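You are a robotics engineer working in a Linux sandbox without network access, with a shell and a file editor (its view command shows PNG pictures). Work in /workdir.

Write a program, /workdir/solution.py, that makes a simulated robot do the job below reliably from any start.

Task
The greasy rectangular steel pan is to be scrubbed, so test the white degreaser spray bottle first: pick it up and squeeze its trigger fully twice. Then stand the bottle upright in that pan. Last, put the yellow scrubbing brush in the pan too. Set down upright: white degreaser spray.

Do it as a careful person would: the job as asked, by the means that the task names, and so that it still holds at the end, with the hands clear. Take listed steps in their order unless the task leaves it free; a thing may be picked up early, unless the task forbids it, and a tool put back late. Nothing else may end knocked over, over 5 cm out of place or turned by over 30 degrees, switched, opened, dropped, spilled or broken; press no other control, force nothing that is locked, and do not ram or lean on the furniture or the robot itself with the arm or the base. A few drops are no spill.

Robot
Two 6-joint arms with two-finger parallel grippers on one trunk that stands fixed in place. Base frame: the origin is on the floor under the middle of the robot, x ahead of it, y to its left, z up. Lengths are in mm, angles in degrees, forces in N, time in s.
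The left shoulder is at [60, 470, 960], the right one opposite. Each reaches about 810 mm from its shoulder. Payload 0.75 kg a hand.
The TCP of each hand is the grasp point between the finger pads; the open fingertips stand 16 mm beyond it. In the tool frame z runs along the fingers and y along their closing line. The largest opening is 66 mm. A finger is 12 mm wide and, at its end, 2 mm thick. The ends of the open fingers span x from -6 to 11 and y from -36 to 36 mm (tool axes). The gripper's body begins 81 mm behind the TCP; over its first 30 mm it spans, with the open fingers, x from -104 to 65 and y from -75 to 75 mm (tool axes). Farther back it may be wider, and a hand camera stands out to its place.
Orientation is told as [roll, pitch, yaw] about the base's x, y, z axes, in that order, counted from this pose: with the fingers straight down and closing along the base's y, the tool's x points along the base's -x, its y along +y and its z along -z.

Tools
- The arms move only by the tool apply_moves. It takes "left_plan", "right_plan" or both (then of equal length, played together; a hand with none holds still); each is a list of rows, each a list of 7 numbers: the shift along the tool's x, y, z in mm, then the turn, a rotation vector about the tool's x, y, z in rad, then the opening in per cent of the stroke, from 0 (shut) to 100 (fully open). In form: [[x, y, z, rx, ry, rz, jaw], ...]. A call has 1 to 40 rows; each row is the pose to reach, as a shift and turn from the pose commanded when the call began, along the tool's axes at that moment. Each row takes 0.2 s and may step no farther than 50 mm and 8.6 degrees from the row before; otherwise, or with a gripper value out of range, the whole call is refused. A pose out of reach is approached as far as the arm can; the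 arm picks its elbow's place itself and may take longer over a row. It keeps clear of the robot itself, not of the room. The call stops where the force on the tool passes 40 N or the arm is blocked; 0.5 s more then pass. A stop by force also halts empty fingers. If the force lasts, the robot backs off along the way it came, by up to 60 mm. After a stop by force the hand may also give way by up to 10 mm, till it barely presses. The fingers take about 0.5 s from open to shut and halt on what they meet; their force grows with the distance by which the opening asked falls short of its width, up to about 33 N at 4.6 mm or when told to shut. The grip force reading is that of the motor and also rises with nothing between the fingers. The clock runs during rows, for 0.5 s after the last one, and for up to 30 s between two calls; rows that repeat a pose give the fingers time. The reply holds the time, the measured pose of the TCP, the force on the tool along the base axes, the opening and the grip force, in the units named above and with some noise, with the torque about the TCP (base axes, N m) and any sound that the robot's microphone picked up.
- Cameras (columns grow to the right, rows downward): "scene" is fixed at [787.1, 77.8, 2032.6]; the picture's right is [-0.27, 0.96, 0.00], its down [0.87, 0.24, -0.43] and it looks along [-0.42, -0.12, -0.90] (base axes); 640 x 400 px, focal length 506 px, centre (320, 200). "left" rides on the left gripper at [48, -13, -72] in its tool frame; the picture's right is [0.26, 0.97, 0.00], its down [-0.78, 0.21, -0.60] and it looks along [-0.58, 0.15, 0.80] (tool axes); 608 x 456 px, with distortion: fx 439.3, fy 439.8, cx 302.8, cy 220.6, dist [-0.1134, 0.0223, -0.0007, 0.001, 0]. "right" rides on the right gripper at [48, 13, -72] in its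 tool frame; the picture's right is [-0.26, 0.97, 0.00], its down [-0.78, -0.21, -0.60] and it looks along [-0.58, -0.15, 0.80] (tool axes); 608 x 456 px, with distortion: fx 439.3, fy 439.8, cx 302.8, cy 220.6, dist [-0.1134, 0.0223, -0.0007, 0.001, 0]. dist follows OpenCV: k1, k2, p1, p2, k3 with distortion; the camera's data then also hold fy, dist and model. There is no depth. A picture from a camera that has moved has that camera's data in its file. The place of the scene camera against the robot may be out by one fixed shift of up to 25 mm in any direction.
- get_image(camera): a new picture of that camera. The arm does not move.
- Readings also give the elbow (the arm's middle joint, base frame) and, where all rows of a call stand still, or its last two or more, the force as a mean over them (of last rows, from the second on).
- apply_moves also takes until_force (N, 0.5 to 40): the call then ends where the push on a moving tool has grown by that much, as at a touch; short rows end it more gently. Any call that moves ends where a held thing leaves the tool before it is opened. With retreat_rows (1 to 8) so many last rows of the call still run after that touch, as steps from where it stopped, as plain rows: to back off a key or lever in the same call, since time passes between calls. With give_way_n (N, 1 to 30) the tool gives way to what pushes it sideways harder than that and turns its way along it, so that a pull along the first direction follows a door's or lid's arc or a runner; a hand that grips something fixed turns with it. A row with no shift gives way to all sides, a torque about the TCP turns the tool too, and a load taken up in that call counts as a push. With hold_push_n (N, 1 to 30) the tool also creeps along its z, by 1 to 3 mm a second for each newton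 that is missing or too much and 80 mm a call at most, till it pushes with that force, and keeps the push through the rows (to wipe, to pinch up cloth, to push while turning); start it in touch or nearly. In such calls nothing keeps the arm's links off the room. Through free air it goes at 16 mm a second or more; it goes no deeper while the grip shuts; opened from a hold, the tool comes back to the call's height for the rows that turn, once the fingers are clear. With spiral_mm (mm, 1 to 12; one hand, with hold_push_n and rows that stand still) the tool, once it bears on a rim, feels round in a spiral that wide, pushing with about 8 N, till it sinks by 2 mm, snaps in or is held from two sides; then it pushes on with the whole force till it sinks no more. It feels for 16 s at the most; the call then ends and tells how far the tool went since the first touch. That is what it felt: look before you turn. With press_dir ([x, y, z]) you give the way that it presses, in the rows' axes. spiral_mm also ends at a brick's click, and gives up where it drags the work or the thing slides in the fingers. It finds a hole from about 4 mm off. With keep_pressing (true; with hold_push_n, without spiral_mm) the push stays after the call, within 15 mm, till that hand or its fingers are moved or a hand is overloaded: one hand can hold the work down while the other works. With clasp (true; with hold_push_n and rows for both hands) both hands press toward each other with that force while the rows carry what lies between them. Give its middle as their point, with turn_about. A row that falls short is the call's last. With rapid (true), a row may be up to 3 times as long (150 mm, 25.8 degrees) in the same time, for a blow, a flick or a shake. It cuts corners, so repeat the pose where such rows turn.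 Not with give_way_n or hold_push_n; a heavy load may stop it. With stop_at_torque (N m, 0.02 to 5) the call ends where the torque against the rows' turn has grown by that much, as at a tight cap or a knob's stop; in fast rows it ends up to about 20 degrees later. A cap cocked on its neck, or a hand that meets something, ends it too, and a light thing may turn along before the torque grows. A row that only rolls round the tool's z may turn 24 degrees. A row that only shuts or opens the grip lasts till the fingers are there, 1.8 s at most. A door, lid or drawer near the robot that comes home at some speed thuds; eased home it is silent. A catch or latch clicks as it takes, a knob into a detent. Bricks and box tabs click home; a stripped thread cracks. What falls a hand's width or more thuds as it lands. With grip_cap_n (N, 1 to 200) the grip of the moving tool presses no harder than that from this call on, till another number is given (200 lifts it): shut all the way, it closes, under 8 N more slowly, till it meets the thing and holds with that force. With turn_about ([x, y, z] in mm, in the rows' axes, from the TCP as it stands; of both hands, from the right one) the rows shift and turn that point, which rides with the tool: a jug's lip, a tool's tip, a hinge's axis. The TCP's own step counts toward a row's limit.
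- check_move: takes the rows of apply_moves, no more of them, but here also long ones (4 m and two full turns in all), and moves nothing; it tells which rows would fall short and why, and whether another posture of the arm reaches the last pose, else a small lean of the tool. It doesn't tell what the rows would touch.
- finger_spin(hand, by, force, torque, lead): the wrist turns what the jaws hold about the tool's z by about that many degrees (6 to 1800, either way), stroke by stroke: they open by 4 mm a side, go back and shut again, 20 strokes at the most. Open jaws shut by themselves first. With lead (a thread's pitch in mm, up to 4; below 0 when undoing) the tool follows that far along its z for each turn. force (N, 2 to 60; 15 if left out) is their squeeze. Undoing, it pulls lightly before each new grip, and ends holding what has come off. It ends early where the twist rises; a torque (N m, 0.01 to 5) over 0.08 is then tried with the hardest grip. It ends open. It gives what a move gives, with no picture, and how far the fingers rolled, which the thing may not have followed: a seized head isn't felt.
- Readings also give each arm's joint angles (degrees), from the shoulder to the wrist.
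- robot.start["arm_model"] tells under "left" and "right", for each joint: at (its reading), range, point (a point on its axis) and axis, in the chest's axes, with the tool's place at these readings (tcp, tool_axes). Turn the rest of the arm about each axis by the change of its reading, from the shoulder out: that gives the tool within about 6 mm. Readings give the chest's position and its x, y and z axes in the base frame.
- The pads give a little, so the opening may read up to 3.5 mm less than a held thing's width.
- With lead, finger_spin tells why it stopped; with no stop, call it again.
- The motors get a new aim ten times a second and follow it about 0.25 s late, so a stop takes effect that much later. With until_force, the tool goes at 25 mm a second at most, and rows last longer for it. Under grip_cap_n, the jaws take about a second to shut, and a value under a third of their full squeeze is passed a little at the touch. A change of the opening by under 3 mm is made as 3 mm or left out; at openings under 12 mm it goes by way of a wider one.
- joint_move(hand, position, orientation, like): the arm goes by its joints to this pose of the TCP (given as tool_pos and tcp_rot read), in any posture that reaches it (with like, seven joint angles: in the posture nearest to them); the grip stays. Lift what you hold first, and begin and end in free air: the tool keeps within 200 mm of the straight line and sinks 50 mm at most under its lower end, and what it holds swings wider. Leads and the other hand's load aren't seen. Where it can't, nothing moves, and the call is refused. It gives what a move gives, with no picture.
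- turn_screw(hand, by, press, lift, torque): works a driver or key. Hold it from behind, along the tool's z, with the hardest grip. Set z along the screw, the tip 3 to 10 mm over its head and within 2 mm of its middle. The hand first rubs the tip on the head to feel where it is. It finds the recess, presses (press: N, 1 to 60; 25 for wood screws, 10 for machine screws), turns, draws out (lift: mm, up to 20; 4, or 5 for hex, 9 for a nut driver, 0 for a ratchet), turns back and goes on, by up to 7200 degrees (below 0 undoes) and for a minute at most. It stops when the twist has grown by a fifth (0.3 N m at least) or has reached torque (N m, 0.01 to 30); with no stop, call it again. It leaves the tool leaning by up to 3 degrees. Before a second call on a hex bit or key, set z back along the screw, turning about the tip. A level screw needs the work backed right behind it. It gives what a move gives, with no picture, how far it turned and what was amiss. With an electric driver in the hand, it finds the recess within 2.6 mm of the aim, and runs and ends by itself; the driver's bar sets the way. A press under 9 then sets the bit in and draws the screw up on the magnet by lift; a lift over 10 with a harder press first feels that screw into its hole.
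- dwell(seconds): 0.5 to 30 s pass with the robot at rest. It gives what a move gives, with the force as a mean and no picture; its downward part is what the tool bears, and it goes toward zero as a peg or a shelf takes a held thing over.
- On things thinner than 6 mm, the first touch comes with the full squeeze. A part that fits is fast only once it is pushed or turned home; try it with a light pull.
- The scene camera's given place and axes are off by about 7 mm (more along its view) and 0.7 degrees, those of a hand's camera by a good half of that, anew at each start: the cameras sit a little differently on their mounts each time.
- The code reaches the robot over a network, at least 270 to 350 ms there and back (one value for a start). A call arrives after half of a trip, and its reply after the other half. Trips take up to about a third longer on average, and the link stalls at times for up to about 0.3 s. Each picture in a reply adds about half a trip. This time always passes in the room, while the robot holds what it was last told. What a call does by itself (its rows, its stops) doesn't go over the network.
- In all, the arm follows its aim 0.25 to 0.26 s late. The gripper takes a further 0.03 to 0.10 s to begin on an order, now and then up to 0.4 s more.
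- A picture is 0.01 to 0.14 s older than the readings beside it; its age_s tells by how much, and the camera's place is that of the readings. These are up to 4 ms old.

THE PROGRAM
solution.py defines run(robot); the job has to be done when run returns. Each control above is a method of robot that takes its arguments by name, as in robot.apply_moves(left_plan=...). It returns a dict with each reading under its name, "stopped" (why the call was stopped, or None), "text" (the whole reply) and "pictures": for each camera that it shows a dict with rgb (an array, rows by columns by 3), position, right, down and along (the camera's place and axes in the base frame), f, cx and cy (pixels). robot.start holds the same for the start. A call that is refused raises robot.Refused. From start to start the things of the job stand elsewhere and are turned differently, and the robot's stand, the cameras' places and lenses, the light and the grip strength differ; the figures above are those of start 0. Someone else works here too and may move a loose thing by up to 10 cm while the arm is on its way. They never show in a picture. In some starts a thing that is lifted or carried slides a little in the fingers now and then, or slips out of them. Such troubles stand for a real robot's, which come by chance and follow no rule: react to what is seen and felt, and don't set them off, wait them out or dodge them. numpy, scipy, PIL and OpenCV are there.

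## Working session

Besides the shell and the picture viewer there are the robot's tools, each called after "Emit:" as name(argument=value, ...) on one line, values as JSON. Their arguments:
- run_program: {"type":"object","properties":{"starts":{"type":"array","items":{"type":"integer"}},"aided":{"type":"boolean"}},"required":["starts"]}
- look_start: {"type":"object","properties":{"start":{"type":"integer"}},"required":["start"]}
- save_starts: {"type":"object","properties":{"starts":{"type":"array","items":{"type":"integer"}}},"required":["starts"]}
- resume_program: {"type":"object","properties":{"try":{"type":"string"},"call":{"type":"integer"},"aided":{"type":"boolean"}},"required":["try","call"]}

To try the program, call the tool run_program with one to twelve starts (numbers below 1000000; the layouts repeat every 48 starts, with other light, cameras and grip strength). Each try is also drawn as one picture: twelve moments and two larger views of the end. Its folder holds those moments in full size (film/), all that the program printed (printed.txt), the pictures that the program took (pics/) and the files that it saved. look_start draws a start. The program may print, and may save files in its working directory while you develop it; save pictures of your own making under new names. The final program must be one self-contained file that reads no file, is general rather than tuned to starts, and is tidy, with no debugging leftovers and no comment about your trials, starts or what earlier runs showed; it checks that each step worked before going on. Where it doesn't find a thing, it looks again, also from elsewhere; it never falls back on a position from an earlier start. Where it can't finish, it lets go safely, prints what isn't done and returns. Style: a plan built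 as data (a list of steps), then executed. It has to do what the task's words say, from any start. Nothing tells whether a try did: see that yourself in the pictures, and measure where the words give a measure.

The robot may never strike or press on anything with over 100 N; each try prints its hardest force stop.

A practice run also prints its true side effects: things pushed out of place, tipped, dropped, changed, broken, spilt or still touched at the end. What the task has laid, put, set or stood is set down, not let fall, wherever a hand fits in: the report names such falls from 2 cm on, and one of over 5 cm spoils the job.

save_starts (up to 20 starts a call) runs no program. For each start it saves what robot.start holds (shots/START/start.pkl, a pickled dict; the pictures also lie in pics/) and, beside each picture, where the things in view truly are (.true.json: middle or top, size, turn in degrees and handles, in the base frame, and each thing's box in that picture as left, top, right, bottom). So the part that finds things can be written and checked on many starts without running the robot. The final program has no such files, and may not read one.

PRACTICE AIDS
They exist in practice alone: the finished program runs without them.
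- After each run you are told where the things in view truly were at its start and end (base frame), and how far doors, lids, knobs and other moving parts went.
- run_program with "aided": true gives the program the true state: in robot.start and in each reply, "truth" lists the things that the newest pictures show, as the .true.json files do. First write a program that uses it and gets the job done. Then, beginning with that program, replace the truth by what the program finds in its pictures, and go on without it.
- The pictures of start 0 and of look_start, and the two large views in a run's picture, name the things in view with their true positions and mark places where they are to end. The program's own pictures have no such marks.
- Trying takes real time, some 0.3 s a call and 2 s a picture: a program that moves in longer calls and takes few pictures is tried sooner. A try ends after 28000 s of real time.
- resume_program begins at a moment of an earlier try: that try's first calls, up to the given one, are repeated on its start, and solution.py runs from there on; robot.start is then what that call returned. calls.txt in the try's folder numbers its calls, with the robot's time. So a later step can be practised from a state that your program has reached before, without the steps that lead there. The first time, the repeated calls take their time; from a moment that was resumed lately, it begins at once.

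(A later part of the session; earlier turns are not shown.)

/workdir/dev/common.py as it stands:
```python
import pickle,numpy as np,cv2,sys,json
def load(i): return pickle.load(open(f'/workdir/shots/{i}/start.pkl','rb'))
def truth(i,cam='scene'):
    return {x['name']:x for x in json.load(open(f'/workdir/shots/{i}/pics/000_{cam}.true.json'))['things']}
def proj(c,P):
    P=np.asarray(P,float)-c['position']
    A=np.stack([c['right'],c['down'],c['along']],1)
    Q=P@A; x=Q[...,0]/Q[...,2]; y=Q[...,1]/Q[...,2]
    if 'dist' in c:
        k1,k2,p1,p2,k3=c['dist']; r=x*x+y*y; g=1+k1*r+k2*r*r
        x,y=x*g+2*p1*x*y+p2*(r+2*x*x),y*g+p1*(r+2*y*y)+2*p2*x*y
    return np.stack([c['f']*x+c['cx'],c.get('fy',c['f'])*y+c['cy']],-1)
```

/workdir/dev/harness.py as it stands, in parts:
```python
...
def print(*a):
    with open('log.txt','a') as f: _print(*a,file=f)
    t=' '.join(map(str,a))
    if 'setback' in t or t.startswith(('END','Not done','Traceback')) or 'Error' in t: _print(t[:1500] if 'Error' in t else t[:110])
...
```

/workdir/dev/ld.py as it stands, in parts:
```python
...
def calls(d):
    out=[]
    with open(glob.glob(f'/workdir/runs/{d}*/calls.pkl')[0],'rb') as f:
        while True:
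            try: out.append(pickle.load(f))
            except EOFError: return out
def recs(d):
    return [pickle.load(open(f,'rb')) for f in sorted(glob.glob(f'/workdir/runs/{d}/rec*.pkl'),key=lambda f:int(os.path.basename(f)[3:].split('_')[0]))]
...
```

View /workdir/dev/h.png

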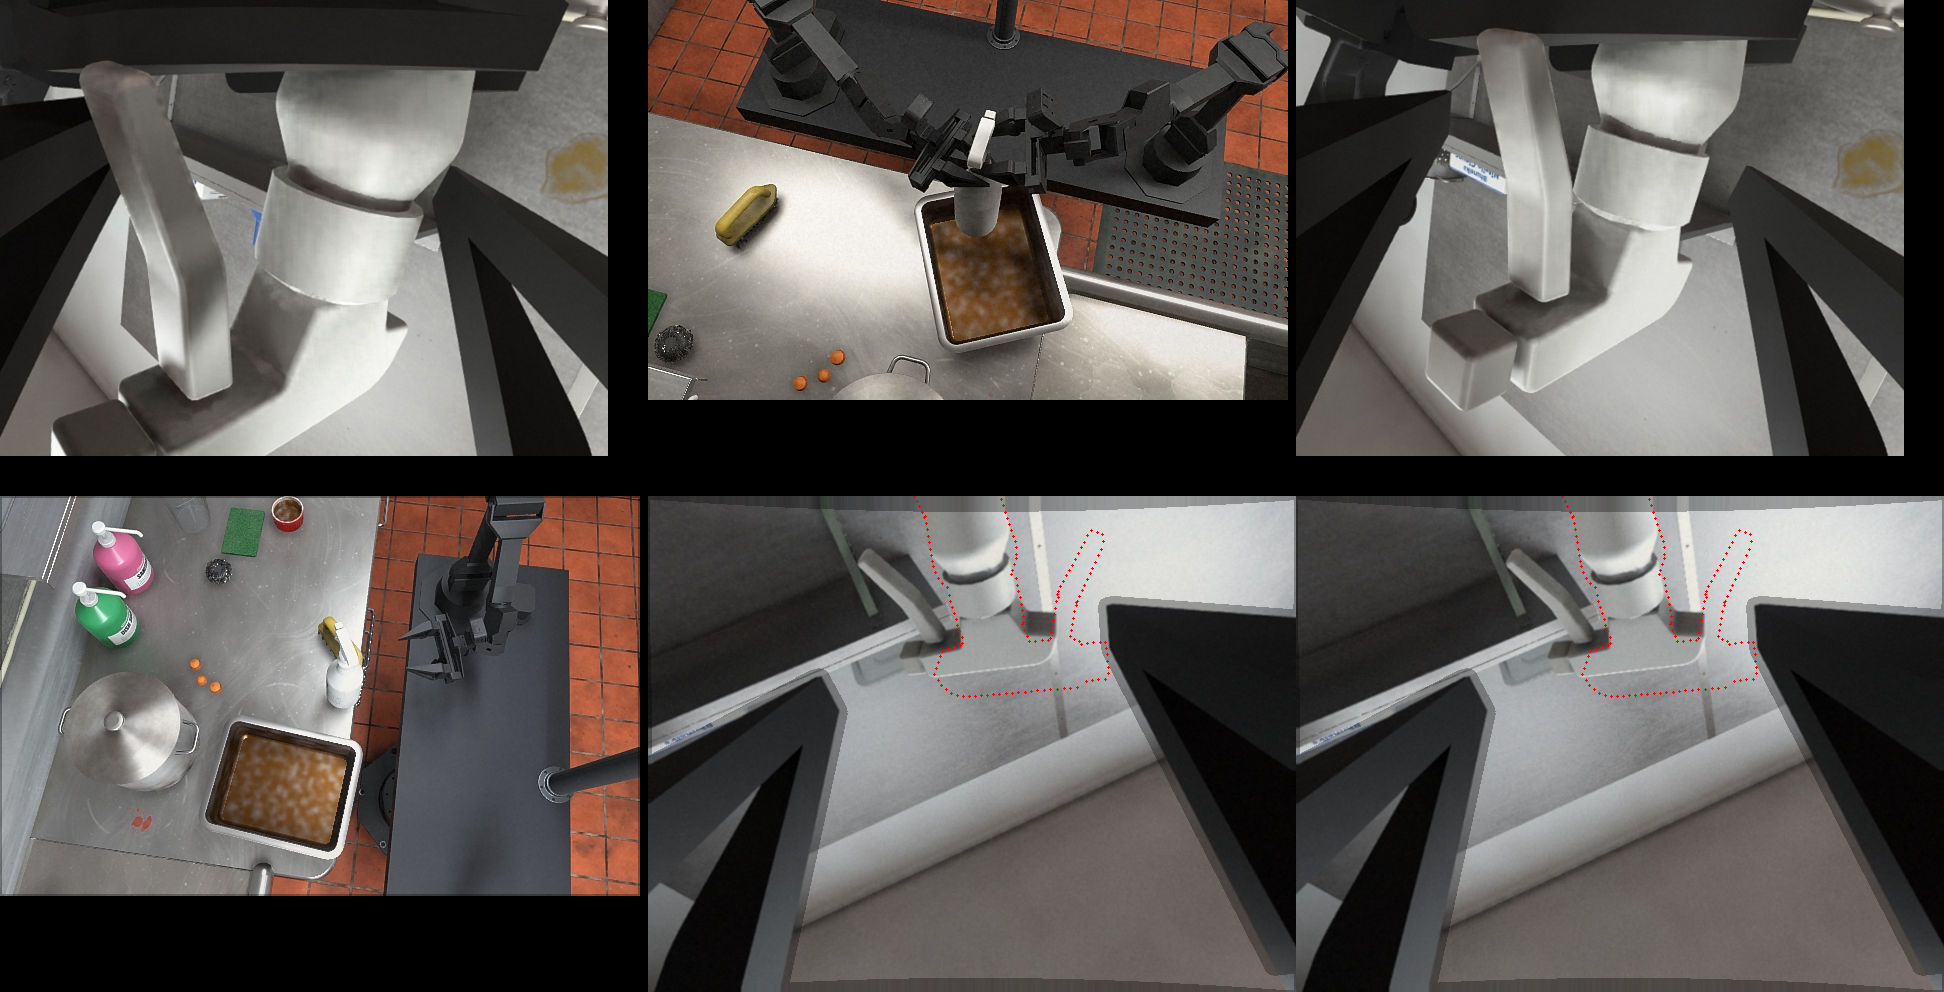

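```bash
cd /workdir/dev; python - <<'E'
from ld import *
np.set_printoptions(suppress=True,precision=1,linewidth=200)
cs=calls('036_start2028')
for c in cs[39:47]:
    r=c[3]
    if 'left_tool_pos' in r: print(c[0],r['left_tool_pos'],r['left_opening'],r['left_grasp_force'],r['left_wrist_force'],'| R',r['right_tool_pos'],r['right_opening'],r['right_grasp_force'],r['right_wrist_force'])
for r in recs('036_start2029'):
    if r['cam']=='scene':
        t=r['truth']; b=t['white degreaser spray']; print(r['call'],b['centre'],b['yaw'],b['tilt'],t['scrubbing brush']['centre'])
cs=calls('036_start2029')
for c in cs[110:127]:
    r=c[3]
    if 'right_tool_pos' in r: print(c[0],c[1],r['right_tool_pos'],np.delete(r['right_joint angles'],2),[l for l in r['text'].split('\n') if 'heard' in l])
E
grep -h "grasp_force" ../runs/036_start20*/calls.txt 2>/dev/null | head -2; head -60 ../runs/036_start2029/calls.txt | tail -22 | cut -c1-200
```

```text
41 [343.7, 48.7, 1240.0] 66.0 0.2 [-7.1, 7.6, -7.7] | R [383.2, 56.7, 1199.2] 30.6 32.8 [-1.8, -2.3, -6.5]
42 [343.6, 49.2, 1238.1] 66.0 0.1 [-9.3, 6.8, -8.5] | R [382.1, 57.7, 1198.6] 30.3 32.4 [-3.4, -2.2, -4.6]
43 [346.0, 50.3, 1237.9] 56.8 32.3 [-0.1, 6.5, -0.6] | R [380.7, 58.7, 1198.7] 30.3 33.0 [-3.6, -3.5, -5.6]
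45 [344.3, 49.2, 1238.2] 66.0 0.6 [-1.1, -0.7, -0.4] | R [382.9, 57.3, 1198.0] 30.3 33.1 [-2.4, -2.0, -5.7]
46 [339.6, 45.9, 1236.1] 66.0 0.0 [8.0, -8.6, 5.9] | R [381.9, 58.5, 1197.4] 30.3 33.1 [-3.4, -3.3, -5.1]
47 [320.3, 62.1, 1245.2] 66.0 0.1 [9.1, -15.0, 7.7] | R [382.8, 58.3, 1197.2] 30.3 32.7 [-1.3, -2.8, -6.9]
3 [528.0, -306.0, 1010.0] 37.0 0 [356.0, -273.0, 897.0]
6 [528.0, -306.0, 1010.0] 37.0 0 [356.0, -273.0, 897.0]
23 [529.0, -307.0, 1070.0] 37.0 1 [356.0, -273.0, 897.0]
31 [332.0, -136.0, 1014.0] 126.0 6 [356.0, -273.0, 897.0]
39 [340.0, -161.0, 1010.0] 118.0 0 [356.0, -273.0, 897.0]
41 [340.0, -161.0, 1010.0] 118.0 0 [356.0, -273.0, 897.0]
50 [340.0, -161.0, 1010.0] 118.0 0 [356.0, -273.0, 897.0]
55 [340.0, -161.0, 1010.0] 118.0 0 [356.0, -273.0, 897.0]
64 [340.0, -161.0, 1010.0] 118.0 0 [356.0, -273.0, 897.0]
69 [340.0, -161.0, 1010.0] 118.0 0 [356.0, -273.0, 897.0]
78 [340.0, -161.0, 1010.0] 118.0 0 [356.0, -273.0, 897.0]
83 [340.0, -161.0, 1010.0] 118.0 0 [356.0, -273.0, 897.0]
92 [340.0, -160.0, 1010.0] 118.0 0 [356.0, -273.0, 897.0]
97 [340.0, -160.0, 1010.0] 118.0 0 [356.0, -273.0, 897.0]
106 [340.0, -160.0, 1010.0] 118.0 0 [356.0, -273.0, 897.0]
111 [340.0, -160.0, 1010.0] 118.0 0 [356.0, -273.0, 897.0]
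120 [340.0, -160.0, 1010.0] 118.0 0 [356.0, -273.0, 897.0]
125 [407.0, -388.0, 893.0] 28.0 90 [320.0, -519.0, 897.0]
126 [407.0, -388.0, 893.0] 28.0 90 [320.0, -519.0, 897.0]
141 [407.0, -388.0, 893.0] 28.0 90 [320.0, -519.0, 897.0]
142 [407.0, -388.0, 893.0] 28.0 90 [320.0, -519.0, 897.0]
143 [407.0, -388.0, 893.0] 28.0 90 [320.0, -519.0, 897.0]
158 [407.0, -388.0, 893.0] 28.0 90 [320.0, -519.0, 897.0]
159 [407.0, -388.0, 893.0] 28.0 90 [320.0, -519.0, 897.0]
129 joint_move [205.5, -591.1, 1206.8] [-39.8 -41.9  99.5   0.   95.    0.2] []
131 joint_move [205.4, -591.0, 1207.2] [-39.8 -41.9  99.4   0.   95.    0.2] []
133 joint_move [205.4, -590.9, 1207.6] [-39.8 -42.   99.4   0.   95.    0.2] []
134 joint_move [192.1, -337.8, 1304.3] [ 44.8 -25.1  63.9   0.3 120.1  -0.1] []
136 joint_move [239.8, -403.7, 1239.0] [ 20.4 -24.8  77.9  -0.3 120.1  -0.3] []
138 joint_move [152.2, -310.8, 1193.1] [ 59.9 -25.   88.2   0.  120.    0.1] []
140 joint_move [204.9, -591.8, 1203.6] [-40.1 -41.8  99.9   0.1  95.1  -0.3] []
144 joint_move [204.8, -591.8, 1203.0] [-40.3 -41.9 100.1   0.2  95.   -0.4] []
39 94.3 s get_image
40 99.7 s joint_move
41 100.0 s get_image
42 108.5 s joint_move
43 110.7 s joint_move
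44 112.4 s joint_move
45 113.8 s joint_move
46 118.8 s joint_move
47 119.2 s get_image
48 120.0 s get_image
49 120.8 s get_image
50 126.9 s joint_move
51 131.1 s joint_move
52 131.4 s get_image
53 139.0 s joint_move
54 141.1 s joint_move
55 142.9 s joint_move
56 144.4 s joint_move
57 149.5 s joint_move
58 149.8 s get_image
59 150.6 s get_image
60 151.4 s get_image
```

```bash
cd /workdir/dev; wc -l src/*.py; cat src/a_geom.py src/b_kin.py src/c_shapes.py
```

```text
  114 src/a_geom.py
   99 src/b_kin.py
   95 src/c_shapes.py
  328 src/d_vision.py
  173 src/e_space.py
  193 src/f_robot.py
  144 src/g_room.py
  388 src/h_plans.py
  239 src/i_skills.py
  200 src/j_job.py
 1973 total
import itertools
import warnings
from contextlib import contextmanager
from dataclasses import dataclass
from functools import cache, cached_property

import cv2
import numpy as np
from scipy.spatial.transform import Rotation


class Setback(Exception):
    """A step did not work; the plan is taken up again at the first thing that is still undone."""


class Refusal(Setback):
    """The robot refused a call, and nothing has moved."""


# ---------------------------------------------------------------- geometry
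# A pose is a 4 x 4 matrix in the base frame; lengths in mm, angles in degrees.

UP = np.array([0.0, 0.0, 1.0])


def spin(axis, degrees):
    c, s = np.cos(np.radians(degrees)), np.sin(np.radians(degrees))
    i, j = {"x": (1, 2), "y": (2, 0), "z": (0, 1)}[axis]
    matrix = np.eye(3)
    matrix[i, i], matrix[i, j], matrix[j, i], matrix[j, j] = c, -s, s, c
    return matrix


def pose_of(place=(0, 0, 0), axes=None):
    pose = np.eye(4)
    pose[:3, 3] = place
    if axes is not None:
        pose[:3, :3] = axes
    return pose


def standing(x, y, z, yaw):
    return pose_of((x, y, z), spin("z", yaw))


def inverse(pose):
    return pose_of(-pose[:3, :3].T @ pose[:3, 3], pose[:3, :3].T)


def apply(pose, points):
    return np.asarray(points, float) @ pose[:3, :3].T + pose[:3, 3]


def shifted(pose, by):
    return pose_of(pose[:3, 3] + by, pose[:3, :3])


def turned(pose, axes, about):
    """The pose turned by a base-frame rotation about a base-frame point."""
    return pose_of(about + axes @ (pose[:3, 3] - about), axes @ pose[:3, :3])


def backed(pose, distance):
    """A tool pose drawn back along its fingers."""
    return shifted(pose, -distance * pose[:3, 2])


def turn_vector(axes):
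    return Rotation.from_matrix(axes).as_rotvec()


def turn_matrix(vector):
    return Rotation.from_rotvec(vector).as_matrix()


def angle_between(a, b):
    return np.degrees(np.linalg.norm(turn_vector(a[:3, :3].T @ b[:3, :3])))


def distance(a, b):
    return np.linalg.norm(a[:3, 3] - b[:3, 3])


def blend(a, b, share):
    turn = turn_matrix(share * turn_vector(a[:3, :3].T @ b[:3, :3]))
    return pose_of((1 - share) * a[:3, 3] + share * b[:3, 3], a[:3, :3] @ turn)


def wrap(degrees):
    return (degrees + 180) % 360 - 180


def heading(vector):
    return np.degrees(np.arctan2(vector[1], vector[0]))


def yaw_of(pose):
    return heading(pose[:3, 0])


def tilt_of(pose):
    return np.degrees(np.arccos(np.clip(pose[2, 2], -1, 1)))


def unit(vector):
    return vector / (np.linalg.norm(vector, axis=-1, keepdims=True) + 1e-9)


def righting(axis):
    """The smallest rotation that makes a direction vertical."""
    pivot = np.cross(axis, UP)
    return turn_matrix(unit(pivot) * np.arctan2(np.linalg.norm(pivot), axis[2]))


# ---------------------------------------------------------------- arm kinematics
# A posture is the six moving joints: waist, shoulder, elbow, forearm roll, wrist bend, hand roll.

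SIDE = {"left": 1.0, "right": -1.0}
OTHER = {"left": "right", "right": "left"}
UPPER_ARM, UPPER_ARM_BEND, FOREARM, HAND = 305.9, 11.3, 300.0, 200.0
JOINT_LOW = np.array([-175, -104, 2, -175, -105, -175])
JOINT_HIGH = np.array([175, 70, 178, 175, 126, 175])
PARKED = np.array([-40.0, -42, 100, 0, 95, 0])
FINGERS_DOWN = np.diag([-1.0, 1.0, -1.0])
FINGERS_LEVEL = spin("y", -90) @ FINGERS_DOWN


def shoulder(hand):
    return np.array([60.0, 470.0 * SIDE[hand], 960.0])


def tool_pose(place, bearing, dip, roll=0.0):
    """Fingers pointing along `bearing`, `dip` degrees below level; the camera is underneath."""
    return pose_of(place, spin("z", bearing) @ spin("y", dip) @ FINGERS_LEVEL @ spin("z", roll))


def forward(hand, posture):
    """The tool's pose, the elbow and the wrist in a posture."""
    sense = -SIDE[hand]
    waist = spin("z", sense * posture[0])
    elbow = shoulder(hand) + UPPER_ARM * (waist @ spin("y", posture[1] + UPPER_ARM_BEND))[:, 2]
    forearm = waist @ spin("y", posture[1] + posture[2] - 90)
    wrist = elbow + FOREARM * forearm[:, 0]
    axes = forearm @ spin("x", sense * posture[3]) @ spin("y", posture[4]) @ spin("x", sense * posture[5])
    axes = axes @ FINGERS_LEVEL
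    return pose_of(wrist + HAND * axes[:, 2], axes), elbow, wrist


def stretch(hand, pose):
    """How far the wrist is from the shoulder when the tool has this pose."""
    return np.linalg.norm(pose[:3, 3] - HAND * pose[:3, 2] - shoulder(hand))


def postures(hand, pose, margin=3.0):
    """The elbow-up postures that reach a pose, `margin` degrees inside the joints' limits."""
    wrist = pose[:3, 3] - HAND * pose[:3, 2] - shoulder(hand)
    span = np.linalg.norm(wrist)
    if not 100 < span < UPPER_ARM + FOREARM - 2:
        return []
    bearing, rise = heading(wrist), np.degrees(np.arcsin(wrist[2] / span))
    at_shoulder = np.degrees(np.arccos((UPPER_ARM ** 2 + span ** 2 - FOREARM ** 2) / (2 * UPPER_ARM * span)))
    at_wrist = np.degrees(np.arccos((FOREARM ** 2 + span ** 2 - UPPER_ARM ** 2) / (2 * FOREARM * span)))
    lean, dip = 90 - rise - at_shoulder - UPPER_ARM_BEND, at_wrist - rise
    rest = (spin("z", bearing) @ spin("y", dip)).T @ pose[:3, :3] @ FINGERS_LEVEL.T
    sense, found = -SIDE[hand], []
    for s in (1, -1):
        posture = np.array([sense * bearing, lean, dip + 90 - lean,
                            sense * heading((-s * rest[2, 0], s * rest[1, 0])),
                            s * np.degrees(np.arccos(np.clip(rest[0, 0], -1, 1))),
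                            sense * heading((s * rest[0, 2], s * rest[0, 1]))])
        if (posture >= JOINT_LOW + margin).all() and (posture <= JOINT_HIGH - margin).all():
            found.append(posture)
    return found


def nearest_posture(hand, pose, like):
    return min(postures(hand, pose), key=lambda p: np.abs(p - like).sum(), default=None)


def posture_with(hand, arm_joints, axes, like):
    """The posture with these waist, shoulder and elbow angles that gives the tool these axes, or None."""
    wrist = forward(hand, (*arm_joints, 0, 0, 0))[2]
    return nearest_posture(hand, pose_of(wrist + HAND * axes[:, 2], axes), like)


def leaning(hand, posture, lean):
    """The posture with another shoulder angle but the tool's height and axes kept, or None."""
    tool, _, wrist = forward(hand, posture)
    drop = shoulder(hand)[2] + UPPER_ARM * np.cos(np.radians(lean + UPPER_ARM_BEND)) - wrist[2]
    elbow = np.degrees(np.arcsin(np.clip(drop / FOREARM, -1, 1))) + 90 - lean
    return posture_with(hand, (posture[0], lean, elbow), tool[:3, :3], posture) if elbow > 25 else None


# The bottle is near the payload: far out, the shoulder can hold it and lean forward, but not draw it back.
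LADEN_MASSES = np.array([0.85, 0.93, 0.98])     # at the elbow, the wrist and the tool, kg
MOST_MOMENT = 1.13                              # kg m


def overload(hand, posture):
    """By how much the weight of an arm with the bottle is beyond what its shoulder can draw back."""
    tool, elbow, wrist = forward(hand, posture)
    outward = spin("z", -SIDE[hand] * posture[0])[:, 0]
    return LADEN_MASSES @ (np.array([elbow, wrist, tool[:3, 3]]) - shoulder(hand)) @ outward / 1000 - MOST_MOMENT


def farthest_lean(hand, posture):
    """The largest shoulder angle from which an arm with the bottle can come to this posture."""
    lean = posture[1]
    while (outer := leaning(hand, posture, lean + 2)) is not None and overload(hand, outer) < -0.01:
        lean += 2
    return lean + 0.5


# ---------------------------------------------------------------- shapes
# A shape is a list of convex parts, each given by its corner points. A thing's origin is
# the middle of its foot; x runs toward the bottle's nozzle or along the brush or the pan.

COUNTER = 855.0
BOTTLE_RADIUS, BOTTLE_HEIGHT = 42.0, 310.0
COLLAR, COLLAR_RADIUS = 252.5, 16.4
PAN_HEIGHT, PAN_FLOOR = 100.0, 4.0
PAN_OUTSIDE, PAN_MOUTH, PAN_BOTTOM = np.array([[162.5, 132.5], [147.5, 117.5], [135.0, 105.0]])
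BRUSH_HALF, BRUSH_HEIGHT = np.array([82.0, 32.0]), 84.0


def lathe(*rings):
    angles = np.linspace(0, 2 * np.pi, 28, endpoint=False)
    return np.array([(r * np.cos(a), r * np.sin(a), z) for z, r in rings for a in angles])


def plate(half_width, *corners):
    """An x-z polygon, thickened along y."""
    return np.array([(x, y, z) for x, z in corners for y in (-half_width, half_width)], float)


def slab(heights, *corners):
    """An x-y polygon, mirrored in y and thickened along z."""
    return np.array([(x, s * y, z) for x, y in corners for s in (-1, 1) for z in heights], float)


def tube(half_width, half_depth, *path):
    """An oval tube along an x-z path, as one part for each stretch."""
    path = np.array(path, float)
    across = unit(np.gradient(path, axis=0))[:, ::-1] * (-1, 1)
    angles = np.linspace(0, 2 * np.pi, 12, endpoint=False)
    rings = [[(x + half_depth * np.cos(a) * u, half_width * np.sin(a), z + half_depth * np.cos(a) * v)
              for a in angles] for (x, z), (u, v) in zip(path, across)]
    return [np.array(a + b) for a, b in zip(rings, rings[1:])]


def rounded_rectangle(half, radius, z):
    angles = np.radians([0, 22.5, 45, 67.5, 90])
    return np.array([(sx * (half[0] - radius + radius * np.cos(a)),
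                      sy * (half[1] - radius + radius * np.sin(a)), z)
                     for sx in (-1, 1) for sy in (-1, 1) for a in angles])


BOTTLE_BODY = [
    lathe((0, 39), (4, 42), (50, 42), (95, 42), (138, 42), (146, 41.5), (152, 38.8), (191, 20)),
    lathe((191, 20), (215, 16.1)),
    lathe((215, 16.1), (236.6, 19.1), (240.6, 18.5), (252.5, 12.6)),
    lathe((252.5, 16.4), (272, 16.4)),
]
BOTTLE_HEAD = [
    plate(10.2, (-13.3, 272), (11.8, 272), (15.8, 292), (-20.1, 288.5)),
    plate(10.4, (-34.8, 291), (-19, 287.7), (41.6, 294.7), (41, 307), (39, 310), (-22.5, 308.4),
          (-28.8, 305.7), (-32.5, 299.3)),
    plate(7.2, (41, 295.7), (54.7, 295.7), (54.7, 308.8), (41, 308.8)),
    plate(5.3, (27, 289), (36.1, 288.4), (42.2, 264.5), (34.2, 262.5)),
    plate(5.3, (42.2, 264.5), (34.2, 262.5), (50.7, 237.1), (55.2, 239.6)),
]
BRUSH_PARTS = [
    slab((25.5, 32.5), (-81, 16), (-74, 24), (0, 29.2), (41.6, 31.6), (57, 26.8), (74.5, 12.5), (82, 4)),
    *tube(13.7, 8.5, (-61.5, 32), (-66.5, 58), (-62, 68.5), (-51, 75.5), (0, 75.5), (36.5, 75), (48, 67.6),
          (53, 56.5), (59, 32)),
]


@dataclass(frozen=True, eq=False)
class Look:
    """How a thing shows in a picture."""
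    parts: list
    colour: str         # its entry in View.channel
    reverse: float      # worth of an edge whose contrast runs the wrong way
    middle: tuple       # the point that it is turned about in a fit
    inside: list        # points that show its colour


BOTTLE = Look(BOTTLE_BODY + BOTTLE_HEAD, "white", 0.7, (0, 0, 240),
              [(0, 0, z) for z in (30, 70, 150, 180, 210, 240, 300)])
PLAIN_BOTTLE = Look(BOTTLE_BODY, "white", 0.5, (0, 0, 130), BOTTLE.inside)
BRUSH = Look(BRUSH_PARTS, "yellow", 0.0, (0, 0, 60),
             [(x, 0, z) for x in (-45, -15, 15, 45) for z in (35, 75)])
PAN = Look([rounded_rectangle(PAN_MOUTH, 22, PAN_HEIGHT)], "brown", 0.0, (0, 0, PAN_HEIGHT),
           [(x, y, PAN_HEIGHT) for x in (-100, -35, 35, 100) for y in (-70, 0, 70)])


def finger_parts(opening):
    """Both fingers in the tool's frame."""
    sections = ((16.6, -2.3, 7.7, 0, 1.6), (-45, -22.6, 21, 5.3, 26))
    return [np.array([(x, side * (opening / 2 + y), z) for z, low, high, inner, outer in sections
                      for x in (low, high) for y in (inner, outer)]) for side in (-1, 1)]


FULL_OPENING = 66.0
FINGERS = Look(finger_parts(FULL_OPENING), "black", 0.0, (0, 0, 16), [(0, -37, 8), (0, 37, 8)])
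```

```bash
cd /workdir/dev; cat src/e_space.py src/f_robot.py
```

```text
# ---------------------------------------------------------------- clearance
# A solid is a list of boxes (low corner, high corner, radius added all round). What moves is
# checked as a cloud of points against such boxes.

BOTTLE_SOLID = [((0, 0, 10), (0, 0, 140), BOTTLE_RADIUS), ((0, 0, 140), (0, 0, 265), 19),
                ((-35, -10, 272), (55, 10, BOTTLE_HEIGHT), 0), ((30, -5, 237), (55, 5, 290), 0)]
BRUSH_SOLID = [((-62, -12, 0), (62, 12, 15), 20), ((-62, -5, 33), (55, 5, BRUSH_HEIGHT - 9), 9)]
PAN_SOLID = [box for low, high, inside in ((0, 50, PAN_BOTTOM + 3), (50, PAN_HEIGHT, PAN_MOUTH - 3))
             for s in (-1, 1) for box in (
                 ((s * inside[0], -PAN_OUTSIDE[1], low), (s * PAN_OUTSIDE[0], PAN_OUTSIDE[1], high), 0),
                 ((-PAN_OUTSIDE[0], s * inside[1], low), (PAN_OUTSIDE[0], s * PAN_OUTSIDE[1], high), 0))]
SOLID = {"bottle": BOTTLE_SOLID, "brush": BRUSH_SOLID, "pan": PAN_SOLID}
LOOK = {"bottle": BOTTLE, "brush": BRUSH, "pan": PAN}
GRIPPER_SOLID = [((-38, -77, -110), (25, 77, -70), 0), ((-118, -25, -150), (-38, 25, -88), 0),
                 ((25, -32, -105), (68, 32, -68), 0), ((-42, -42, -215), (38, 42, -110), 0)]
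LINK_RADIUS = 45.0


def finger_solid(opening):
    return [((-half, side * opening / 2, back), (half, side * (opening / 2 + thick), front), 0) for side in (-1, 1)
            for back, front, half, thick in ((-8, 16, 9, 8), (-38, -8, 18, 20), (-70, -38, 27, 30))]


def corners_of(low, high, radius=0):
    low, high = np.minimum(low, high) - radius, np.maximum(low, high) + radius
    return np.array(list(itertools.product(*zip(low, high))), float)


def cloud_of(solid, spacing=32):
    """Points along the edges of a solid's boxes."""
    points = []
    for low, high, _ in solid:
        marks = [np.linspace(a, b, int(abs(b - a) // spacing) + 2) for a, b in zip(low, high)]
        points += [p for p in itertools.product(*marks) if sum(v in ends for v, *ends in zip(p, low, high)) >= 2]
    return np.array(points, float)


HAND_CLOUD = cloud_of(GRIPPER_SOLID + finger_solid(FULL_OPENING))
CLOUD = {"bottle": np.concatenate([lathe((0, 42), (50, 42), (100, 42), (146, 42), (191, 20))[::2], *BOTTLE_HEAD]),
         "brush": slab((0, 16, 33), (-81, 16), (-74, 24), (-40, 27), (0, 29), (42, 32), (70, 17), (82, 4))}


def link_pose(start, end):
    """A frame at `start` whose x runs to `end`."""
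    along = end - start
    rise = np.degrees(np.arctan2(along[2], np.hypot(*along[:2])))
    return pose_of(start, spin("z", heading(along)) @ spin("y", -rise))


def arm_solids(hand, posture, opening):
    """An arm as a list of (solid, pose)."""
    tool, elbow, wrist = forward(hand, posture)
    return [(GRIPPER_SOLID + finger_solid(opening), tool),
            ([((0, 0, 0), (FOREARM, 0, 0), LINK_RADIUS)], link_pose(elbow, wrist)),
            ([((0, 0, 0), (UPPER_ARM, 0, 0), LINK_RADIUS)], link_pose(shoulder(hand), elbow))]


class Obstacles:
    def __init__(self, solids):
        boxes = [(pose, np.array(low, float), np.array(high, float), radius)
                 for solid, pose in solids for low, high, radius in solid]
        self.axes = np.array([pose[:3, :3] for pose, _, _, _ in boxes])
        self.middles = np.array([apply(pose, (low + high) / 2) for pose, low, high, _ in boxes])[:, None]
        self.halves = np.array([abs(high - low) / 2 for _, low, high, _ in boxes])[:, None]
        self.radii = np.array([radius for _, _, _, radius in boxes])[:, None]

    def gaps(self, points):
        """For each point, how far it is from the nearest box; below zero inside one."""
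        beyond = np.abs((points - self.middles) @ self.axes) - self.halves
        outside = np.linalg.norm(np.maximum(beyond, 0), axis=2)
        return (outside + np.minimum(beyond.max(2), 0) - self.radii).min(0)

    def gap(self, cloud, pose):
        return self.gaps(apply(pose, cloud)).min()

    def arm_gap(self, hand, posture, cloud=HAND_CLOUD):
        tool, elbow, wrist = forward(hand, posture)
        forearm = np.linspace(elbow, wrist, 7)
        gaps = self.gaps(np.concatenate([forearm, apply(tool, cloud)]))
        return min(gaps[:7].min() - LINK_RADIUS, gaps[7:].min())


def joint_path(hand, start, goal):
    """The postures on the way when all joints turn evenly from one posture to another."""
    return list(np.linspace(start, goal, int(np.abs(goal - start).max() // 3) + 2))


def line_path(hand, start, goal):
    """The postures that take the tool straight from a posture to a pose; None if out of reach."""
    origin, path = forward(hand, start)[0], [start]
    count = int(max(distance(origin, goal) / 10, angle_between(origin, goal) / 2)) + 1
    for share in np.arange(1, count + 1) / count:
        posture = nearest_posture(hand, blend(origin, goal, share), path[-1])
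        if posture is None or np.abs(posture - path[-1]).max() > 60:
            return None
        path.append(posture)
    return path


def eased(hand, path):
    """A path as an arm with the bottle can go it: where the shoulder can't draw back, the elbow keeps the height."""
    result = path[:1]
    for posture in path[1:]:
        steps = [leaning(hand, posture, lean) for lean in np.arange(result[-1][1], posture[1], -2)]
        if any(step is None for step in steps):
            return None
        if steps and overload(hand, steps[0]) > 0:
            result.append(steps[0])
        else:
            result += (steps if len(steps) > 1 else []) + [posture]
    return result if np.abs(np.diff(result, axis=0)).max() < 60 else None


def level_path(hand, start, goal):
    """Like joint_path, but for an arm with the bottle, which stays upright; None where it can't."""
    first, last = forward(hand, start)[0], forward(hand, goal)[0]
    count = int(max(np.abs(goal - start)[:3].max(), angle_between(first, last)) / 1.5) + 1
    path = [start]
    for share in np.arange(1, count + 1) / count:
        posture = posture_with(hand, (start + share * (goal - start))[:3], blend(first, last, share)[:3, :3], path[-1])
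        if posture is None or np.abs(posture - path[-1]).max() > 60:
            return None
        path.append(posture)
    return eased(hand, path)


def free_route(hand, start, goal, fields, cloud, join, roomy):
    """The legs of a way between two postures that keeps `roomy` mm from all obstacles, or the roomiest found.

    Near its ends the way may be as close to something as these are."""
    ends = [(forward(hand, posture)[0], [field.arm_gap(hand, posture, cloud) for field in fields])
            for posture in (start, goal)]

    def shortfall(leg, enough):
        worst = 0.0
        for posture in leg:
            tool = forward(hand, posture)[0]
            for k, field in enumerate(fields):
                wanted = min(roomy, *(gaps[k] - 4 + 0.15 * distance(tool, end) for end, gaps in ends))
                worst = max(worst, wanted - field.arm_gap(hand, posture, cloud))
            if worst >= enough:
                break
        return worst

    def stops_near(posture):
        tool = forward(hand, posture)[0]
        stops = [nearest_posture(hand, shifted(backed(tool, back), up * UP), posture)
                 for up, back in ((50, 0), (100, 0), (60, 80), (200, 60), (200, 160))]
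        stops = [leaning(hand, stop, most_lean) if stop is not None and stop[1] > most_lean else stop for stop in stops]
        return [stop for stop in stops if stop is not None]

    most_lean = max(farthest_lean(hand, goal) - 0.5, start[1]) if join is level_path else np.inf
    leaving, arriving = stops_near(start), stops_near(goal)
    folded = [np.array([posture[0], *PARKED[1:]]) for posture in (start, goal)]
    routes = [[]] + [[stop] for stop in arriving + leaving] + [[a, b] for a in leaving for b in arriving]
    if join is joint_path:
        routes += [folded[:1], folded[1:], folded] + [[a, *folded, b] for a in leaving for b in arriving]
    least, best = np.inf, None
    for stops in routes:
        legs, worst = [[start]], 0.0
        for stop in [*stops, goal]:
            legs.append(join(hand, legs[-1][-1], stop))
            worst = np.inf if legs[-1] is None else max(worst, shortfall(legs[-1], least))
            if worst >= least:
                break
        else:
            least, best = worst - 2, legs[1:]
            if least <= 0:
                break
    if least > 0.7 * roomy:
        raise Setback(f"the {hand} arm finds no free way")
    return best

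# ---------------------------------------------------------------- robot

# A soft joint hangs below its aim by SAG times the weight on it, and trails the aim in the sense
# of its last motion by STICK plus STICK_BY_WEIGHT times that weight. Moves aim ahead by as much.
MASSES = np.array([0.3, 0.5, 0.5])      # at the elbow, the wrist and the tool, kg
LOAD = {None: 0.0, "brush": 0.05, "bottle": 0.45}
SAG = np.array([0, 2.5, 1.1, 3.0, 3.0, 0])
STICK = np.array([0.12, 0.35, 0.4, 0.2, 0.25, 0.2])
STICK_BY_WEIGHT = np.array([0, 1.2, 0.2, 0, 0, 0])
EMPTY_OPENING = 12.0


class Arm:
    def __init__(self, rig, hand):
        self.rig, self.hand = rig, hand
        self.jaw = 100.0
        self.held, self.grip = None, None       # what it holds, and the tool's pose in that thing's frame
        self.fresh = None                       # the grip and the collar's slope before the bottle could slide
        self.way_out = []                       # the poses that take the hand back out from a thing
        self.sense = np.zeros(6)                # how each joint moved last, -1 to 1
        self.lead = self.lag(self.posture)      # how far the joints' aims are ahead of them
        self.mount = None                       # the camera's pose in the tool's frame

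    def reading(self, name):
        return self.rig.readings[f"{self.hand}_{name}"]

    @property
    def pose(self):
        turn = Rotation.from_euler("xyz", self.reading("tcp_rot"), degrees=True).as_matrix()
        return pose_of(self.reading("tool_pos"), turn @ FINGERS_DOWN)

    @property
    def posture(self):
        joints = np.delete(self.reading("joint angles"), 2)
        exact = nearest_posture(self.hand, self.pose, joints)
        return exact if exact is not None and np.abs(exact - joints).max() < 3 else joints

    @property
    def lean(self):
        return int(np.ceil(self.posture[1]))

    @property
    def opening(self):
        return self.reading("opening")

    @property
    def load_pose(self):
        return self.pose @ inverse(self.grip)

    @property
    def cloud(self):
        """Points of the hand and of what it holds, in the tool's frame."""
        if self.held is None:
            return HAND_CLOUD
        return np.concatenate([HAND_CLOUD, apply(inverse(self.grip), CLOUD[self.held])])

    def lag(self, posture):
        def energy(joints):
            tool, elbow, wrist = forward(self.hand, joints)
            return (MASSES @ (elbow[2], wrist[2], tool[2, 3]) + LOAD[self.held] * tool[2, 3]) / 1000

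        level = energy(posture)
        weight = np.array([energy(posture + nudge) - level for nudge in np.degrees(1e-3) * np.eye(6)]) / 1e-3
        return SAG * weight + self.sense * (STICK + STICK_BY_WEIGHT * np.abs(weight))

    def aim_for(self, posture, coming_from):
        """The pose to command so that the arm comes to rest in this posture."""
        self.sense = np.clip(self.sense + (posture - coming_from) / 0.15, -1, 1)
        if self.held == "bottle" and posture[1] < coming_from[1] + 1e-3 and overload(self.hand, posture) > 0:
            self.sense[1] = 0
        self.lead = self.lag(posture)
        return forward(self.hand, posture + self.lead)[0]

    def follow(self, path, pace):
        """Plays a path of postures smoothly, at up to `pace` mm a row."""
        path = np.array(path)
        places = np.array([forward(self.hand, posture)[0][:3, 3] for posture in path])
        effort = np.maximum(np.linalg.norm(np.diff(places, axis=0), axis=1) / pace,
                            np.abs(np.diff(path, axis=0)).max(1) / min(0.4 * pace, 5))
        effort = np.concatenate([[0], np.cumsum(effort + 1e-6)])
        share = np.linspace(0, 1, int(1.3 * effort[-1]) + 3)
        marks = effort[-1] * (share - 0.3 * np.sin(2 * np.pi * share) / (2 * np.pi))
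        steps = np.stack([np.interp(marks, effort, joint) for joint in path.T], axis=1)
        aims = [forward(self.hand, steps[0] + self.lead)[0]]
        early = path[0] - (path[min(2, len(path) - 1)] - path[0])
        for posture, before in zip(steps, [early, *steps]):
            aim, last = self.aim_for(posture, before), aims[-1]
            parts = int(max(distance(last, aim) / 30, angle_between(last, aim) / 7.5)) + 1
            aims += [blend(last, aim, (k + 1) / parts) for k in range(parts)]
        aims.append(aims[-1])
        for first in range(0, len(aims) - 1, 40):
            moves = [inverse(aims[first]) @ aim for aim in aims[first + 1:first + 41]]
            rows = [[*move[:3, 3].tolist(), *turn_vector(move[:3, :3]).tolist(), self.jaw] for move in moves]
            self.rig.call("apply_moves", **{f"{self.hand}_plan": rows})

    def path_through(self, goals):
        """The postures that take the tool straight from pose to pose, or None."""
        path = [self.posture]
        for goal in goals:
            leg = line_path(self.hand, path[-1], goal)
            if leg and self.held == "bottle":
                leg = eased(self.hand, leg)
            if leg is None:
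                return None
            path += leg[1:]
        return path

    def move(self, *goals, pace=20.0):
        """Takes the tool straight from pose to pose; gives the pose where it is to come to rest."""
        path = self.path_through(goals)
        if path is None:
            raise Setback(f"a pose is out of the {self.hand} arm's reach")
        self.follow(path, pace)
        return forward(self.hand, path[-1])[0]

    def settle(self, goal, within, pace=20.0):
        """Moves to a pose, and again while the joints' friction leaves the tool too far from it."""
        for _ in range(3):
            if distance(self.move(goal, pace=pace), self.pose) <= within:
                break

    def swing(self, posture, splits=3):
        """Goes by the joints to a posture."""
        start, sense, lead = self.posture, self.sense, self.lead
        aim = self.aim_for(posture, start)
        with warnings.catch_warnings(action="ignore"):
            angles = Rotation.from_matrix(aim[:3, :3] @ FINGERS_DOWN).as_euler("xyz", degrees=True)
        try:
            self.rig.call("joint_move", hand=self.hand, position=aim[:3, 3].tolist(),
                          orientation=angles.tolist(), like=np.insert(posture, 2, 0).tolist())
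        except Refusal:
            self.sense, self.lead = sense, lead
            if not splits:
                raise
            self.swing((start + posture) / 2, splits - 1)
            self.swing(posture, splits - 1)

    def set_jaw(self, opening, rows=2):
        """Opens or shuts the fingers (opening in mm) and gives the reply."""
        self.jaw = float(np.clip(100 * opening / FULL_OPENING, 0, 100))
        return self.rig.call("apply_moves", **{f"{self.hand}_plan": [[0, 0, 0, 0, 0, 0, self.jaw]] * rows})

    def calibrate(self, picture):
        """Finds how the camera really sits from where the open fingers show in its picture."""
        view = View(picture, inverse(self.pose) @ View.camera_of(picture))
        axes = view.camera[:3, :3]
        _, pose, shift = view.search(FINGERS, [pose_of(d * axes[:, 2]) for d in range(-12, 13, 4)], 40, 2)[0]
        guess = shifted(pose, axes[:, :2] @ shift * 100 / view.f)
        fingers = view.fit(FINGERS, guess, np.array([8, 8, 8, 0.3, 0.3, 0.3]), (12, 8, 8, 5, 3, 3))
        self.mount = inverse(fingers.pose) @ view.camera
        return fingers.score

    def look(self):
        picture = self.rig.picture(self.hand)
        view = View(picture, self.pose @ self.mount)
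        view.hide(finger_parts(self.opening), self.pose, 8)
        return view


class Rig:
    """The robot with its newest readings."""

    def __init__(self, robot):
        self.robot, self.readings = robot, dict(robot.start)
        self.arms = {hand: Arm(self, hand) for hand in SIDE}

    def call(self, name, **arguments):
        try:
            reply = getattr(self.robot, name)(**arguments)
        except self.robot.Refused as refusal:
            raise Refusal(f"a move was refused: {refusal}") from None
        self.readings.update(reply)
        for hand, arm in self.arms.items():
            if reply.get("stopped") and (f"{hand}_plan" in arguments or arguments.get("hand") == hand):
                arm.lead = np.zeros(6)      # a stop sets the aim back to where the arm is
        for arm in self.arms.values():
            if arm.held and arm.opening < EMPTY_OPENING:
                lost, arm.held = arm.held, None
                raise Setback(f"the {lost} slipped out of the {arm.hand} hand")
        if reply.get("stopped"):
            raise Setback(f"a move was stopped: {reply['stopped']}")
        return reply

    def picture(self, camera):
        return self.call("get_image", camera=camera)["pictures"][camera]

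    def other(self, arm):
        return self.arms[OTHER[arm.hand]]

    def holding(self, name):
        return next((arm for arm in self.arms.values() if arm.held == name), None)
```

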